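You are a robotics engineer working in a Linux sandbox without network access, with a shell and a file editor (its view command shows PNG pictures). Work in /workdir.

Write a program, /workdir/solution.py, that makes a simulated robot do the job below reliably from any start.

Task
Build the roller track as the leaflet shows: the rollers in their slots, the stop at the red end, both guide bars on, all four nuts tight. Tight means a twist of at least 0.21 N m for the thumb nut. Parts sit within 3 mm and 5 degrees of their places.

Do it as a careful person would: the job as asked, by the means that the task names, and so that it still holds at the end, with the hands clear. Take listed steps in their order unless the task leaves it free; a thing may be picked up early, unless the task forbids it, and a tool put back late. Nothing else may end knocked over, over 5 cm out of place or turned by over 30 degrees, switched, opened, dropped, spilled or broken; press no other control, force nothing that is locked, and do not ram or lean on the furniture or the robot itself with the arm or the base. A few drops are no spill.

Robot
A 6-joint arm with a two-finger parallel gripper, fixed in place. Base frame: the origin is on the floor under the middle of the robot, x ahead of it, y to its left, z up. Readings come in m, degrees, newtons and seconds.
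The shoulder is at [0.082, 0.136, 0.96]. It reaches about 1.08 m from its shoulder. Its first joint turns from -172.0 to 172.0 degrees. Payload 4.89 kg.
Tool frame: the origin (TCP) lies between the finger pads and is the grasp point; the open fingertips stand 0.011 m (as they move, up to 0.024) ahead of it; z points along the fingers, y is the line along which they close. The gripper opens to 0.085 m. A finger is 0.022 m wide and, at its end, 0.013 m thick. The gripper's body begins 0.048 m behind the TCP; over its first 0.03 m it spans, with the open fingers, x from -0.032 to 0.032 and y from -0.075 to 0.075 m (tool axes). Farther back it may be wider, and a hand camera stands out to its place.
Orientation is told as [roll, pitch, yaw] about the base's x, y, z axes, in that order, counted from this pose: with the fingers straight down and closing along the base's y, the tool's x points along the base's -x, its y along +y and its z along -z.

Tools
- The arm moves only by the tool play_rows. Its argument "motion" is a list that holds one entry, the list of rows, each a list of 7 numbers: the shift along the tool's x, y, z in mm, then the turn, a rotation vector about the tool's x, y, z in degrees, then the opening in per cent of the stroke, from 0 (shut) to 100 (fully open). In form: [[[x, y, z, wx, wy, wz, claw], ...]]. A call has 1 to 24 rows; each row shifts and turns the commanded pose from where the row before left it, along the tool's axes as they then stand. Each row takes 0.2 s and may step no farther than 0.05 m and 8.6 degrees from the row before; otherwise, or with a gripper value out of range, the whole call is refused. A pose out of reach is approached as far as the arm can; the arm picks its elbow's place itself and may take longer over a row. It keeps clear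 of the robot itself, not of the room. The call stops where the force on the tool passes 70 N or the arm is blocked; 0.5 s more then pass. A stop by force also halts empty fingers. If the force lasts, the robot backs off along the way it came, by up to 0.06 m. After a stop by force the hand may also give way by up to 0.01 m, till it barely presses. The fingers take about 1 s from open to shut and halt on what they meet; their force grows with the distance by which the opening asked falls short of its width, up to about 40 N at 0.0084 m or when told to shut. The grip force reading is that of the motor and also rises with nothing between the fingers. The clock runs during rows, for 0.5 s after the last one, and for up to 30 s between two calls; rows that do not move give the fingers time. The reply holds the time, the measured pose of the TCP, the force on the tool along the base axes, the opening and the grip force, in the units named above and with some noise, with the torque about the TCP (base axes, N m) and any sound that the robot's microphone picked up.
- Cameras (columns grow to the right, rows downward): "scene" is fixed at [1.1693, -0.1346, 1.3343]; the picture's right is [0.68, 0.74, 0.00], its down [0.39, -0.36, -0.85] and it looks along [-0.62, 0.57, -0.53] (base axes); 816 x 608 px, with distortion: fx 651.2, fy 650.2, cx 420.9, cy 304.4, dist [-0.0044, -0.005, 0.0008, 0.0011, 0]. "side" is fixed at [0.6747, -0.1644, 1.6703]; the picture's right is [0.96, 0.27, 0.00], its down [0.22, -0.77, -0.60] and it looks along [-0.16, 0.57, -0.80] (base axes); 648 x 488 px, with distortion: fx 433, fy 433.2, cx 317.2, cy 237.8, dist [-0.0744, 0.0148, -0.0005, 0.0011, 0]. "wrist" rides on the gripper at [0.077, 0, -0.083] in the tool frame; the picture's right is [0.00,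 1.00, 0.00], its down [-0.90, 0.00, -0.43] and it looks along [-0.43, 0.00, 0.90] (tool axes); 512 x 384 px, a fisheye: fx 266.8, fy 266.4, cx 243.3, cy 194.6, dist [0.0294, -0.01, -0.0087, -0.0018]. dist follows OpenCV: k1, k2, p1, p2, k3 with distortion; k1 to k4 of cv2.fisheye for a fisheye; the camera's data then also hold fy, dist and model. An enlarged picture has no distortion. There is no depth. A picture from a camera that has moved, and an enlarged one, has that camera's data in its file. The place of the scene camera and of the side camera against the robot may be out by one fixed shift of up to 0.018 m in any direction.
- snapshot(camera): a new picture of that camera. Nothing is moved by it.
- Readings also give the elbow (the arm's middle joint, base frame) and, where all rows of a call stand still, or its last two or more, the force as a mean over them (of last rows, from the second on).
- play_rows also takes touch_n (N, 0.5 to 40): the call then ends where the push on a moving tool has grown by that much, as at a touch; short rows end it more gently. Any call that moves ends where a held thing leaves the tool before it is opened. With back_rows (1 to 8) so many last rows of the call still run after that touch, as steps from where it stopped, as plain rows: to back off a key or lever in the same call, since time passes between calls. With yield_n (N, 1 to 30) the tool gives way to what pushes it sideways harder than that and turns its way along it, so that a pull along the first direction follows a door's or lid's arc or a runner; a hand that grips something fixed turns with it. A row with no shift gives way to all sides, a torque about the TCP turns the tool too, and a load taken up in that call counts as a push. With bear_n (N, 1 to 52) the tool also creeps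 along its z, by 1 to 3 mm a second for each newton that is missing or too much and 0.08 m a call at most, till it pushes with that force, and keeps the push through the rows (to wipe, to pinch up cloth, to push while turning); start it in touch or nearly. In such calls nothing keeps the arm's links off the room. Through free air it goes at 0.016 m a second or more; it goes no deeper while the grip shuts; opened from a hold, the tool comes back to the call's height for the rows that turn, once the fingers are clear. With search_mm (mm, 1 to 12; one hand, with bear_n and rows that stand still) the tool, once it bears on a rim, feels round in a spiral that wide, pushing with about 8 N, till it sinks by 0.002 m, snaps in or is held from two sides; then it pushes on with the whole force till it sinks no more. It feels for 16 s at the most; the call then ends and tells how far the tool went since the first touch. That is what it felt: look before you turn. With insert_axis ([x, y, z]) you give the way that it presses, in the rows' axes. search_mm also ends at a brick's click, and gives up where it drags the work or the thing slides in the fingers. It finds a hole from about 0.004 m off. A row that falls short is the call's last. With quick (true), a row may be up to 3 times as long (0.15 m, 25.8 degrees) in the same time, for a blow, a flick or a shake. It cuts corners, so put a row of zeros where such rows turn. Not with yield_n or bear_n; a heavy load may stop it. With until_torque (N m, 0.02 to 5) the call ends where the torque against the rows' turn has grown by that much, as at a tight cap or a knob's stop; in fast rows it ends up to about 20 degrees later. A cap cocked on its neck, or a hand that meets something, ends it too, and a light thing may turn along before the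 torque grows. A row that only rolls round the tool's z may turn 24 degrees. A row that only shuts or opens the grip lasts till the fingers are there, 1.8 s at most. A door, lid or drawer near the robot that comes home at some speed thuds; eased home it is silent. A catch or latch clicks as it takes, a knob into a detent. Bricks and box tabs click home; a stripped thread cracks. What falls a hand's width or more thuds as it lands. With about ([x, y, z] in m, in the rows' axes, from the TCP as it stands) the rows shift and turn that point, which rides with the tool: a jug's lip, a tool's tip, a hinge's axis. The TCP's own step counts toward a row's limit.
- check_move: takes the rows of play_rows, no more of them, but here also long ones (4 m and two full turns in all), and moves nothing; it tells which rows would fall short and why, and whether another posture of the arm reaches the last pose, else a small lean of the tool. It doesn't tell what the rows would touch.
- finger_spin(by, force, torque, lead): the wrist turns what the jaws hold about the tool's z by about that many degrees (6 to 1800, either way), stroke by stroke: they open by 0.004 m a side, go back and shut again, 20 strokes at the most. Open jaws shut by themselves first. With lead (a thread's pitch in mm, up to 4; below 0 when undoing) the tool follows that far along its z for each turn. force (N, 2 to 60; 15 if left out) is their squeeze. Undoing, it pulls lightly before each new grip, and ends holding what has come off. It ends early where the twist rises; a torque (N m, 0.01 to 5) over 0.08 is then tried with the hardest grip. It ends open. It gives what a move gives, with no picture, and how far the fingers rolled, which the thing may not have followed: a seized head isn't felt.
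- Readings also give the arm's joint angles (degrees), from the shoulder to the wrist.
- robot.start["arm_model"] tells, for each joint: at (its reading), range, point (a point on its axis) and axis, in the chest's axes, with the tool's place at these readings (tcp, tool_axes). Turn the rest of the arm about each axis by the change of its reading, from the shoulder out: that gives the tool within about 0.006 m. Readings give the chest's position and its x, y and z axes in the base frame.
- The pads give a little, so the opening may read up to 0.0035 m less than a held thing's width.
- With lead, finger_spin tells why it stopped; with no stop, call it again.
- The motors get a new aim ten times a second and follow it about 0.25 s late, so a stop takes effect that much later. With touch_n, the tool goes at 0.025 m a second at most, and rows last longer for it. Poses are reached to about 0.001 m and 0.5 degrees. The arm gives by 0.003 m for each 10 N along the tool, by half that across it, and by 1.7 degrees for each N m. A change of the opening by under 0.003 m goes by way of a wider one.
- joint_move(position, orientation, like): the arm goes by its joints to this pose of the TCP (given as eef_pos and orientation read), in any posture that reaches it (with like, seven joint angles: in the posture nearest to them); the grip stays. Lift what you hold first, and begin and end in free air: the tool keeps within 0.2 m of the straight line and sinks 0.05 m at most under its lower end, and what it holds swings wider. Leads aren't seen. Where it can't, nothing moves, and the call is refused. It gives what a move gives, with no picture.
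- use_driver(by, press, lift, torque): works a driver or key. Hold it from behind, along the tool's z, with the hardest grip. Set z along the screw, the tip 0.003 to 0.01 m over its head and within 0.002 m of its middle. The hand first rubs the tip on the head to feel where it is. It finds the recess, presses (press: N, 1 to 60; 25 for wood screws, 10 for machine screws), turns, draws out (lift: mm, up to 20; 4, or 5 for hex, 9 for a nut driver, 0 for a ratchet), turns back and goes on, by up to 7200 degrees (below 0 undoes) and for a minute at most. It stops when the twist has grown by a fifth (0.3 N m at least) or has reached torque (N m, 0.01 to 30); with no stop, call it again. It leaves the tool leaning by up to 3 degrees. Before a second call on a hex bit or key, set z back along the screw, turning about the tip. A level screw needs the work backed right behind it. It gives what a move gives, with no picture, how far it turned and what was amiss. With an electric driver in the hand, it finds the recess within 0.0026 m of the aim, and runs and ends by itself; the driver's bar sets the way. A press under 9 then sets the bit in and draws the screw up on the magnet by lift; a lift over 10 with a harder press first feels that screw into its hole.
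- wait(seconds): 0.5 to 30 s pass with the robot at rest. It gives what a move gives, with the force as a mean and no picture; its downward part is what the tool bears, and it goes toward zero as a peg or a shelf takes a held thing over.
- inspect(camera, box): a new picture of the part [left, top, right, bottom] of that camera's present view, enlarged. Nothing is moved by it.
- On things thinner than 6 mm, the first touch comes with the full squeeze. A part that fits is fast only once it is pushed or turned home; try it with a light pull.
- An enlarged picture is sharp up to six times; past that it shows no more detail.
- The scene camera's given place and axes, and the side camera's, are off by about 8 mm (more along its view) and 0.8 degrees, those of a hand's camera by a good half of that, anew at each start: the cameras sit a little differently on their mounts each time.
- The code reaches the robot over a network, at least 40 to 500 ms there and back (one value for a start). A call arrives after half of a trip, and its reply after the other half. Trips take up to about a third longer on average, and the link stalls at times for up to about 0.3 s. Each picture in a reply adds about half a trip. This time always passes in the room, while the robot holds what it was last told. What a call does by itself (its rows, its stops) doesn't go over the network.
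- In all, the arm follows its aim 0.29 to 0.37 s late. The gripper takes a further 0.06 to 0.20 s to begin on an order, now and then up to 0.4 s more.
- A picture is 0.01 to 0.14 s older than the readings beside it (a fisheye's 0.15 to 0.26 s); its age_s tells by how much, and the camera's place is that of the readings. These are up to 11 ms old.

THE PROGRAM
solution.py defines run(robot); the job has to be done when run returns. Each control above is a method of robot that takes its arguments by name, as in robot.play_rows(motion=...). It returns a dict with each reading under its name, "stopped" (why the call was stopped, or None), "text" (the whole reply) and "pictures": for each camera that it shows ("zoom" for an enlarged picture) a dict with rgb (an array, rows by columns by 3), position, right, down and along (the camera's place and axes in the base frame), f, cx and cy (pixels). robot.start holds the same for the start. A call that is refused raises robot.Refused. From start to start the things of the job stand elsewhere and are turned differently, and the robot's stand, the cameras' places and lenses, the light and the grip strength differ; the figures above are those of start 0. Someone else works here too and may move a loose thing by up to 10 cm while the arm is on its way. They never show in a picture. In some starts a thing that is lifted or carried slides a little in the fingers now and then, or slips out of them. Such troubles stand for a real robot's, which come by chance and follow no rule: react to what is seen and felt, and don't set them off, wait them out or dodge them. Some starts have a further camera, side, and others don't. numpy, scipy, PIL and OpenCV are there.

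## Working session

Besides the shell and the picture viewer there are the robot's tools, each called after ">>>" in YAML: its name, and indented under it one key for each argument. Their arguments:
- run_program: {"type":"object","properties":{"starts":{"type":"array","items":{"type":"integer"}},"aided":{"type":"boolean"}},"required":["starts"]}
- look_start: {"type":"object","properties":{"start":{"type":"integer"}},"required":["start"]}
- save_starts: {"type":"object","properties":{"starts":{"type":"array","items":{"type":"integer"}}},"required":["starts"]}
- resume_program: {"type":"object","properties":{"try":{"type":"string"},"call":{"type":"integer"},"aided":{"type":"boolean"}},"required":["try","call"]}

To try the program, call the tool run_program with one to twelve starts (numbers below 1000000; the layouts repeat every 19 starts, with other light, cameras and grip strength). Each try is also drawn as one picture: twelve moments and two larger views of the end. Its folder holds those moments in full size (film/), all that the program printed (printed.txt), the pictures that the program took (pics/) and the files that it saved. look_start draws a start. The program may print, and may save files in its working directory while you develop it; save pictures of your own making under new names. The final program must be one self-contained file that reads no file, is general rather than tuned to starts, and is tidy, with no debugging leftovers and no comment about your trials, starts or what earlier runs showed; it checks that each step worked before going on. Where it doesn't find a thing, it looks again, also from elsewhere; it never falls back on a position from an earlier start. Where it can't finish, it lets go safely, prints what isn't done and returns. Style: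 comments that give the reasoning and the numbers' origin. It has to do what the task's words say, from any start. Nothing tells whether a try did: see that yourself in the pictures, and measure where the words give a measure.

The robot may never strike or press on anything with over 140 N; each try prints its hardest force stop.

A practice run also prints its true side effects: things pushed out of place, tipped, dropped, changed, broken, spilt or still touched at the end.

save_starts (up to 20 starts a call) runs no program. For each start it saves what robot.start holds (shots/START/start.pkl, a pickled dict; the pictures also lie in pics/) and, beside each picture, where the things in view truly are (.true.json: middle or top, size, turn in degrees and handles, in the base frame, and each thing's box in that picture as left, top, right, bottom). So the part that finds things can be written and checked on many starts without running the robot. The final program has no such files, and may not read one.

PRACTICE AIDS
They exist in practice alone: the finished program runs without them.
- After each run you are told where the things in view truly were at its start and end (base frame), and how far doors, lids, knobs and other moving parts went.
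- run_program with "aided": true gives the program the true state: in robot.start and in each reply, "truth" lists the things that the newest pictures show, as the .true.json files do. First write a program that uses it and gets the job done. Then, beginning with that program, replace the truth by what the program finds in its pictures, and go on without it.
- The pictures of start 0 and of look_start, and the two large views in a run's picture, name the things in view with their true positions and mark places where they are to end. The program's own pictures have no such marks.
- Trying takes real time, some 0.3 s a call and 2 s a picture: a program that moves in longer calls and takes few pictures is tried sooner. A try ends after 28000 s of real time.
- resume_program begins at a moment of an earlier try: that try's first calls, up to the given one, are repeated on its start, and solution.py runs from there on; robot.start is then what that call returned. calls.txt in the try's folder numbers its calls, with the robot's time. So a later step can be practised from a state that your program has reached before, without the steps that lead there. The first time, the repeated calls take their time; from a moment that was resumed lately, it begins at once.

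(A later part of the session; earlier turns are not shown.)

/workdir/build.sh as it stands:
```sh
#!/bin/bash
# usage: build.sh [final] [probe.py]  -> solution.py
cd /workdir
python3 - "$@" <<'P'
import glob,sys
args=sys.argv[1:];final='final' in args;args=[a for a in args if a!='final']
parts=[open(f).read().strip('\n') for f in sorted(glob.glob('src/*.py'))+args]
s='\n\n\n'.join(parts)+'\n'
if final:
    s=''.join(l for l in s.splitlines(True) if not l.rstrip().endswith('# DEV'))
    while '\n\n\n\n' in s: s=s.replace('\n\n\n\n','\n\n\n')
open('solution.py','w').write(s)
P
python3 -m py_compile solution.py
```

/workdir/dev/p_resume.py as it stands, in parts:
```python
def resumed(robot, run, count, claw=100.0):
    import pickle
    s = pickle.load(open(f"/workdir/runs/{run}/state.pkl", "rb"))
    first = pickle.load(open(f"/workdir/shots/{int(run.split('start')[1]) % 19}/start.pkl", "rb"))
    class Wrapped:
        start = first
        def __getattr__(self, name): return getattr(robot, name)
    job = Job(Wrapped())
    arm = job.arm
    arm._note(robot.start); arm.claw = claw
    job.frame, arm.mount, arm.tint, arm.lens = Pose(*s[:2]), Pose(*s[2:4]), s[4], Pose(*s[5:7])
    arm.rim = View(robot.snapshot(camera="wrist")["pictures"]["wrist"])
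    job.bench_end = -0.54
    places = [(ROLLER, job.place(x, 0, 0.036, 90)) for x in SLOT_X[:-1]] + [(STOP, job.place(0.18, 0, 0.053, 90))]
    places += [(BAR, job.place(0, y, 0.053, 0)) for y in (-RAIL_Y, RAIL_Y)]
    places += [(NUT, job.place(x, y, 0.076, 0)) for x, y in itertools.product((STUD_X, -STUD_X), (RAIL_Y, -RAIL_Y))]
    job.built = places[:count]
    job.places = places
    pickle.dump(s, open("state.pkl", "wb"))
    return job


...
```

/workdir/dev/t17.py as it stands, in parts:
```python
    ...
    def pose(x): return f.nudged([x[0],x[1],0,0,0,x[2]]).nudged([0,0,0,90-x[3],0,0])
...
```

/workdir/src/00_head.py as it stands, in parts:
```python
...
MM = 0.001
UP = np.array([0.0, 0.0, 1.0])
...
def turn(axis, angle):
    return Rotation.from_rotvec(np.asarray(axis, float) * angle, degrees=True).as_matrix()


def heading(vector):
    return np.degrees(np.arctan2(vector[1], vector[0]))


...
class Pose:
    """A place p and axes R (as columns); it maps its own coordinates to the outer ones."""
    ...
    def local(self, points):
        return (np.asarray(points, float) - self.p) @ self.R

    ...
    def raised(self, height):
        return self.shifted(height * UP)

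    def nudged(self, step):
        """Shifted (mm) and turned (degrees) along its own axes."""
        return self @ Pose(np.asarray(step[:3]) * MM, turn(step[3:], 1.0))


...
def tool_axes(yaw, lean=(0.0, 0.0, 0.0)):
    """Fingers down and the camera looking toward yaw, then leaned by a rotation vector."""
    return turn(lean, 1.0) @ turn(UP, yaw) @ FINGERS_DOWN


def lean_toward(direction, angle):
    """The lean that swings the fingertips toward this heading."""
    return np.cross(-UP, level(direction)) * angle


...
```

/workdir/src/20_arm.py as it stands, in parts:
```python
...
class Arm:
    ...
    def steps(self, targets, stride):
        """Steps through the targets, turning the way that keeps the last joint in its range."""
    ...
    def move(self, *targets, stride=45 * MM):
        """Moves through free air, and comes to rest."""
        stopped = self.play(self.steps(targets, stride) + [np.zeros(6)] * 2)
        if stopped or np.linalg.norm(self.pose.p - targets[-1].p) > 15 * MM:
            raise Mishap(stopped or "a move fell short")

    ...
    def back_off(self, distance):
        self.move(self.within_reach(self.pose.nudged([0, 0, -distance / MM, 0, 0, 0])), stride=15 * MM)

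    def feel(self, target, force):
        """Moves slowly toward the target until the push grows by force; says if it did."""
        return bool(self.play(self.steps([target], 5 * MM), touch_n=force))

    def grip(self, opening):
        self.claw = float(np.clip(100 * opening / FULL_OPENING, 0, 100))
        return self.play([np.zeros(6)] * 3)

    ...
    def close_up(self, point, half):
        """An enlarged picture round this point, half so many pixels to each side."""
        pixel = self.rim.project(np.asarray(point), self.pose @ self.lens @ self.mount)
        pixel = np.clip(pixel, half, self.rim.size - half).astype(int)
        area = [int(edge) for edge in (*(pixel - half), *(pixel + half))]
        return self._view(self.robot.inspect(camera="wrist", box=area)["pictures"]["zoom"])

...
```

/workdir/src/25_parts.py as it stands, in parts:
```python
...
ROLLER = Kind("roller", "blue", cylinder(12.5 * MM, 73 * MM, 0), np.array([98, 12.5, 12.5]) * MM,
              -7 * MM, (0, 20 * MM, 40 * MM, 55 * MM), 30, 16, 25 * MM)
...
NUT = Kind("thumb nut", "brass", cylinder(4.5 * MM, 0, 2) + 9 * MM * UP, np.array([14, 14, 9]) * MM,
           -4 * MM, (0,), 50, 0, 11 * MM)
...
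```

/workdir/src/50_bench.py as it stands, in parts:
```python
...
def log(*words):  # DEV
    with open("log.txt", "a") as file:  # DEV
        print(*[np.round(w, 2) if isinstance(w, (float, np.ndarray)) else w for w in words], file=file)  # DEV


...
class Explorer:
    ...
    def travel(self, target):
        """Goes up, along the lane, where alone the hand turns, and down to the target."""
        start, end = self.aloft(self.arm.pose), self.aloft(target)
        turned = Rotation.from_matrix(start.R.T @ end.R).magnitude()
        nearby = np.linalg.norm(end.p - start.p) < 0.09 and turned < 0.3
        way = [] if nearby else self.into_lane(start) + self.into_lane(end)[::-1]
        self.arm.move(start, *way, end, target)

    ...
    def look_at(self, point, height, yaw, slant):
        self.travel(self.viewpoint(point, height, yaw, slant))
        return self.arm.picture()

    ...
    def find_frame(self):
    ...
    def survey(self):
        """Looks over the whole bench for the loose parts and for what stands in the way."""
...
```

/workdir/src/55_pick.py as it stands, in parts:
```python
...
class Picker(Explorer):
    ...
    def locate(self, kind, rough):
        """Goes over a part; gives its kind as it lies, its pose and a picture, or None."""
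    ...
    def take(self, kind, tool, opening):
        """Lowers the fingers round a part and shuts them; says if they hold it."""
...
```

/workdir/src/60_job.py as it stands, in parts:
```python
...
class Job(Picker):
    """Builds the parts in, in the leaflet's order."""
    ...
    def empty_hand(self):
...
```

>>> run_program:
  starts: [1,3,6,9,15,18]
  aided: true

```text
start 1: the program ran to its end; ended at 2389 s after 844 calls; force stops 0; side effects: none; picture: runs/027_start1/film.png
truly, at the start (base frame, m): track roller middle [0.179, 0.706, 0.756], turned -81.0 degrees; track roller middle [0.289, 0.677, 0.766], turned -42.0 degrees; track roller middle [0.33, 0.64, 0.766], turned -42.0 degrees; track roller middle [0.372, 0.602, 0.766], turned -42.0 degrees; track roller middle [0.711, 0.271, 0.766], turned -46.0 degrees; track roller middle [0.75, 0.231, 0.766], turned -46.0 degrees; track roller middle [0.79, 0.191, 0.766], turned -46.0 degrees; track roller middle [0.926, 0.143, 0.752], turned 123.0 degrees; end stop middle [0.475, 0.886, 0.761], turned 64.0 degrees; guide bar middle [0.706, 0.561, 0.748], turned -44.0 degrees; guide bar middle [0.643, 0.566, 0.748], turned -45.0 degrees; thumb nut middle [0.844, 0.369, 0.749], turned 45.0 degrees; thumb nut middle [0.878, 0.311, 0.749], turned -122.0 degrees; thumb nut middle [1.003, 0.482, 0.749], turned -88.0 degrees; thumb nut middle [0.955, 0.451, 0.749], turned 131.0 degrees; roller holder middle [0.31, 0.659, 0.755], turned -42.0 degrees
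truly, at the end (base frame, m): track roller middle [0.399, 0.569, 0.776], turned -45.0 degrees; track roller middle [0.43, 0.537, 0.776], turned -45.0 degrees; track roller middle [0.462, 0.505, 0.776], turned -45.0 degrees; track roller middle [0.494, 0.474, 0.776], turned -45.0 degrees; track roller middle [0.526, 0.442, 0.776], turned -45.0 degrees; track roller middle [0.558, 0.409, 0.776], turned -45.0 degrees; track roller middle [0.589, 0.378, 0.776], turned -45.0 degrees; track roller middle [0.622, 0.346, 0.776], turned 135.0 degrees; end stop middle [0.654, 0.315, 0.793], turned 135.0 degrees; guide bar middle [0.464, 0.377, 0.793], turned -45.0 degrees; guide bar middle [0.591, 0.507, 0.793], turned -45.0 degrees; thumb nut middle [0.703, 0.395, 0.81], turned 13.0 degrees; thumb nut middle [0.574, 0.266, 0.81], turned 132.0 degrees; thumb nut middle [0.351, 0.489, 0.81], turned -105.0 degrees; thumb nut middle [0.48, 0.618, 0.81], turned 84.0 degrees; roller holder middle [0.77, 0.211, 0.755], turned -46.0 degrees

start 3: the program ran to its end; ended at 2353 s after 823 calls; force stops 0; side effects: none; picture: runs/027_start3/film.png
truly, at the start (base frame, m): track roller middle [0.18, 0.873, 0.752], turned -34.0 degrees; track roller middle [0.197, 0.75, 0.766], turned -45.0 degrees; track roller middle [0.237, 0.711, 0.766], turned -45.0 degrees; track roller middle [0.276, 0.671, 0.766], turned -45.0 degrees; track roller middle [0.693, 0.255, 0.766], turned -37.0 degrees; track roller middle [0.738, 0.222, 0.766], turned -37.0 degrees; track roller middle [0.783, 0.188, 0.766], turned -37.0 degrees; track roller middle [0.827, 0.154, 0.766], turned -37.0 degrees; end stop middle [0.417, 0.849, 0.761], turned 29.0 degrees; guide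 bar middle [0.655, 0.644, 0.748], turned -41.0 degrees; guide bar middle [0.61, 0.56, 0.748], turned -45.0 degrees; thumb nut middle [0.778, 0.385, 0.749], turned -137.0 degrees; thumb nut middle [0.861, 0.328, 0.749], turned -127.0 degrees; thumb nut middle [0.705, 0.377, 0.749], turned -58.0 degrees; thumb nut middle [0.834, 0.447, 0.749], turned -6.0 degrees; roller holder middle [0.76, 0.205, 0.755], turned -37.0 degrees
truly, at the end (base frame, m): track roller middle [0.364, 0.604, 0.776], turned -45.0 degrees; track roller middle [0.397, 0.573, 0.776], turned -45.0 degrees; track roller middle [0.428, 0.541, 0.776], turned -45.0 degrees; track roller middle [0.459, 0.509, 0.776], turned -45.0 degrees; track roller middle [0.491, 0.477, 0.776], turned -45.0 degrees; track roller middle [0.523, 0.445, 0.776], turned -45.0 degrees; track roller middle [0.556, 0.414, 0.776], turned -45.0 degrees; track roller middle [0.587, 0.382, 0.776], turned -45.0 degrees; end stop middle [0.619, 0.35, 0.793], turned -45.0 degrees; guide bar middle [0.428, 0.414, 0.793], turned -45.0 degrees; guide bar middle [0.557, 0.542, 0.793], turned -45.0 degrees; thumb nut middle [0.538, 0.302, 0.81], turned 109.0 degrees; thumb nut middle [0.316, 0.524, 0.81], turned -168.0 degrees; thumb nut middle [0.667, 0.43, 0.81], turned -96.0 degrees; thumb nut middle [0.444, 0.653, 0.81], turned -44.0 degrees; roller holder middle [0.76, 0.205, 0.755], turned -37.0 degrees
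Beginning again with a roller: stopped in row 1: the held thing left the tool; the commanded pose is now the measured one
Beginning again with a roller: stopped in row 10: the held thing left the tool; the commanded pose is now the measured one

start 6: the program ran to its end; ended at 2476 s after 1193 calls; force stops 0; side effects: none; picture: runs/027_start6/film.png
truly, at the start (base frame, m): track roller middle [0.059, 0.68, 0.766], turned -33.0 degrees; track roller middle [0.106, 0.649, 0.766], turned -33.0 degrees; track roller middle [0.153, 0.618, 0.766], turned -33.0 degrees; track roller middle [0.258, 0.552, 0.752], turned -46.0 degrees; track roller middle [0.547, 0.191, 0.766], turned -41.0 degrees; track roller middle [0.589, 0.154, 0.766], turned -41.0 degrees; track roller middle [0.631, 0.117, 0.766], turned -41.0 degrees; track roller middle [0.759, 0.063, 0.752], turned 125.0 degrees; end stop middle [0.291, 0.75, 0.761], turned 36.0 degrees; guide bar middle [0.567, 0.492, 0.748], turned -42.0 degrees; guide bar middle [0.498, 0.455, 0.748], turned -48.0 degrees; thumb nut middle [0.664, 0.274, 0.749], turned -139.0 degrees; thumb nut middle [0.75, 0.229, 0.749], turned -130.0 degrees; thumb nut middle [0.795, 0.278, 0.749], turned -94.0 degrees; thumb nut middle [0.744, 0.326, 0.749], turned -151.0 degrees; roller holder middle [0.129, 0.633, 0.755], turned -33.0 degrees
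truly, at the end (base frame, m): track roller middle [0.258, 0.498, 0.776], turned -45.0 degrees; track roller middle [0.289, 0.467, 0.776], turned -45.0 degrees; track roller middle [0.321, 0.435, 0.776], turned -45.0 degrees; track roller middle [0.354, 0.403, 0.776], turned -45.0 degrees; track roller middle [0.385, 0.372, 0.776], turned -45.0 degrees; track roller middle [0.416, 0.34, 0.776], turned -45.0 degrees; track roller middle [0.45, 0.308, 0.776], turned -45.0 degrees; track roller middle [0.481, 0.276, 0.776], turned 135.0 degrees; end stop middle [0.512, 0.243, 0.793], turned -45.0 degrees; guide bar middle [0.32, 0.306, 0.793], turned -45.0 degrees; guide bar middle [0.45, 0.435, 0.793], turned -45.0 degrees; thumb nut middle [0.561, 0.324, 0.81], turned -171.0 degrees; thumb nut middle [0.432, 0.196, 0.81], turned 115.0 degrees; thumb nut middle [0.338, 0.547, 0.81], turned -128.0 degrees; thumb nut middle [0.798, 0.375, 0.749], turned 58.0 degrees; arrivals notice middle [1.154, 0.122, 0.834], turned -45.0 degrees
Beginning again with a roller: stopped in row 6: the held thing left the tool; the commanded pose is now the measured one
Beginning again with a roller: stopped in row 7: the held thing left the tool; the commanded pose is now the measured one
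Beginning again with a thumb nut: stopped in row 8: the held thing left the tool; the commanded pose is now the measured one
Not finished: no loose thumb nut was found that could be picked up. Still to be built in: thumb nut.

start 9: the program ran to its end; ended at 1951 s after 817 calls; force stops 0; side effects: none; picture: runs/027_start9/film.png
truly, at the start (base frame, m): track roller middle [0.219, 0.758, 0.766], turned -40.0 degrees; track roller middle [0.262, 0.722, 0.766], turned -40.0 degrees; track roller middle [0.305, 0.686, 0.766], turned -40.0 degrees; track roller middle [0.348, 0.65, 0.766], turned -40.0 degrees; track roller middle [0.702, 0.274, 0.766], turned -52.0 degrees; track roller middle [0.736, 0.229, 0.766], turned -52.0 degrees; track roller middle [0.77, 0.185, 0.766], turned -52.0 degrees; track roller middle [0.805, 0.141, 0.766], turned -52.0 degrees; end stop middle [0.446, 0.87, 0.761], turned 16.0 degrees; guide bar middle [0.651, 0.644, 0.748], turned -50.0 degrees; guide bar middle [0.629, 0.566, 0.748], turned -47.0 degrees; thumb nut middle [0.842, 0.425, 0.749], turned -112.0 degrees; thumb nut middle [0.897, 0.267, 0.749], turned -56.0 degrees; thumb nut middle [0.791, 0.397, 0.749], turned -42.0 degrees; thumb nut middle [0.931, 0.447, 0.749], turned -36.0 degrees; roller holder middle [0.283, 0.704, 0.755], turned -40.0 degrees
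truly, at the end (base frame, m): track roller middle [0.399, 0.568, 0.776], turned -45.0 degrees; track roller middle [0.431, 0.537, 0.776], turned -45.0 degrees; track roller middle [0.463, 0.505, 0.776], turned -45.0 degrees; track roller middle [0.495, 0.473, 0.776], turned -45.0 degrees; track roller middle [0.527, 0.441, 0.776], turned -45.0 degrees; track roller middle [0.559, 0.41, 0.776], turned -45.0 degrees; track roller middle [0.591, 0.378, 0.776], turned -45.0 degrees; track roller middle [0.622, 0.346, 0.776], turned -45.0 degrees; end stop middle [0.655, 0.315, 0.793], turned -45.0 degrees; guide bar middle [0.463, 0.377, 0.793], turned -45.0 degrees; guide bar middle [0.591, 0.506, 0.793], turned -45.0 degrees; thumb nut middle [0.574, 0.266, 0.81], turned 135.0 degrees; thumb nut middle [0.351, 0.489, 0.81], turned -91.0 degrees; thumb nut middle [0.703, 0.395, 0.81], turned -107.0 degrees; thumb nut middle [0.48, 0.618, 0.81], turned -81.0 degrees; roller holder middle [0.753, 0.207, 0.755], turned -52.0 degrees
Beginning again with a roller: stopped in row 1: the held thing left the tool; the commanded pose is now the measured one

start 15: the program ran to its end; ended at 2362 s after 985 calls; force stops 0; side effects: none; picture: runs/027_start15/film.png
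truly, at the start (base frame, m): track roller middle [0.0, 0.641, 0.766], turned -34.0 degrees; track roller middle [0.046, 0.609, 0.766], turned -34.0 degrees; track roller middle [0.092, 0.578, 0.766], turned -34.0 degrees; track roller middle [0.138, 0.546, 0.766], turned -34.0 degrees; track roller middle [0.477, 0.209, 0.766], turned -48.0 degrees; track roller middle [0.515, 0.168, 0.766], turned -48.0 degrees; track roller middle [0.553, 0.127, 0.766], turned -48.0 degrees; track roller middle [0.591, 0.085, 0.766], turned -48.0 degrees; end stop middle [0.22, 0.825, 0.761], turned 75.0 degrees; guide bar middle [0.471, 0.577, 0.748], turned 132.0 degrees; guide bar middle [0.391, 0.53, 0.748], turned 123.0 degrees; thumb nut middle [0.589, 0.346, 0.749], turned -111.0 degrees; thumb nut middle [0.668, 0.384, 0.749], turned -146.0 degrees; thumb nut middle [0.737, 0.408, 0.749], turned 59.0 degrees; thumb nut middle [0.69, 0.179, 0.749], turned 132.0 degrees; roller holder middle [0.069, 0.594, 0.755], turned -34.0 degrees
truly, at the end (base frame, m): track roller middle [0.186, 0.498, 0.776], turned -45.0 degrees; track roller middle [0.251, 0.435, 0.776], turned -45.0 degrees; track roller middle [0.218, 0.466, 0.776], turned -45.0 degrees; track roller middle [0.282, 0.403, 0.776], turned -45.0 degrees; track roller middle [0.314, 0.371, 0.776], turned -45.0 degrees; track roller middle [0.345, 0.339, 0.776], turned -45.0 degrees; track roller middle [0.409, 0.275, 0.776], turned -45.0 degrees; track roller middle [0.377, 0.307, 0.776], turned -45.0 degrees; end stop middle [0.442, 0.245, 0.793], turned 135.0 degrees; guide bar middle [0.25, 0.308, 0.793], turned 135.0 degrees; guide bar middle [0.379, 0.436, 0.793], turned 135.0 degrees; thumb nut middle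 [0.49, 0.324, 0.81], turned -158.0 degrees; thumb nut middle [0.268, 0.547, 0.81], turned -137.0 degrees; thumb nut middle [0.139, 0.418, 0.81], turned 24.0 degrees; thumb nut middle [0.362, 0.196, 0.81], turned 26.0 degrees; roller holder middle [0.534, 0.147, 0.755], turned -48.0 degrees
Beginning again with a roller: it does not go into its place
Beginning again with a roller: it does not go into its place
Beginning again with a thumb nut: it has slid, and its ring does not tell which way

start 18: the program ran to its end; ended at 2215 s after 820 calls; force stops 0; side effects: none; picture: runs/027_start18/film.png
truly, at the start (base frame, m): track roller middle [0.159, 0.752, 0.766], turned -52.0 degrees; track roller middle [0.193, 0.708, 0.766], turned -52.0 degrees; track roller middle [0.228, 0.664, 0.766], turned -52.0 degrees; track roller middle [0.262, 0.619, 0.766], turned -52.0 degrees; track roller middle [0.616, 0.245, 0.766], turned -33.0 degrees; track roller middle [0.663, 0.214, 0.766], turned -33.0 degrees; track roller middle [0.71, 0.184, 0.766], turned -33.0 degrees; track roller middle [0.875, 0.161, 0.752], turned 133.0 degrees; end stop middle [0.401, 0.816, 0.761], turned 107.0 degrees; guide bar middle [0.634, 0.59, 0.748], turned -47.0 degrees; guide bar middle [0.539, 0.566, 0.748], turned -42.0 degrees; thumb nut middle [0.729, 0.419, 0.749], turned 138.0 degrees; thumb nut middle [0.816, 0.335, 0.749], turned -113.0 degrees; thumb nut middle [0.842, 0.425, 0.749], turned -9.0 degrees; thumb nut middle [0.905, 0.478, 0.749], turned 34.0 degrees; roller holder middle [0.687, 0.199, 0.755], turned -33.0 degrees
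truly, at the end (base frame, m): track roller middle [0.328, 0.568, 0.776], turned -45.0 degrees; track roller middle [0.361, 0.538, 0.776], turned -45.0 degrees; track roller middle [0.391, 0.505, 0.776], turned -45.0 degrees; track roller middle [0.424, 0.474, 0.776], turned -45.0 degrees; track roller middle [0.456, 0.442, 0.776], turned -45.0 degrees; track roller middle [0.487, 0.41, 0.776], turned -45.0 degrees; track roller middle [0.519, 0.378, 0.776], turned -45.0 degrees; track roller middle [0.55, 0.346, 0.776], turned 135.0 degrees; end stop middle [0.583, 0.314, 0.793], turned 135.0 degrees; guide bar middle [0.392, 0.378, 0.793], turned -45.0 degrees; guide bar middle [0.52, 0.507, 0.793], turned -45.0 degrees; thumb nut middle [0.632, 0.395, 0.81], turned 84.0 degrees; thumb nut middle [0.503, 0.266, 0.81], turned 131.0 degrees; thumb nut middle [0.409, 0.618, 0.81], turned -41.0 degrees; thumb nut middle [0.28, 0.489, 0.81], turned -5.0 degrees; roller holder middle [0.687, 0.199, 0.755], turned -33.0 degrees
```

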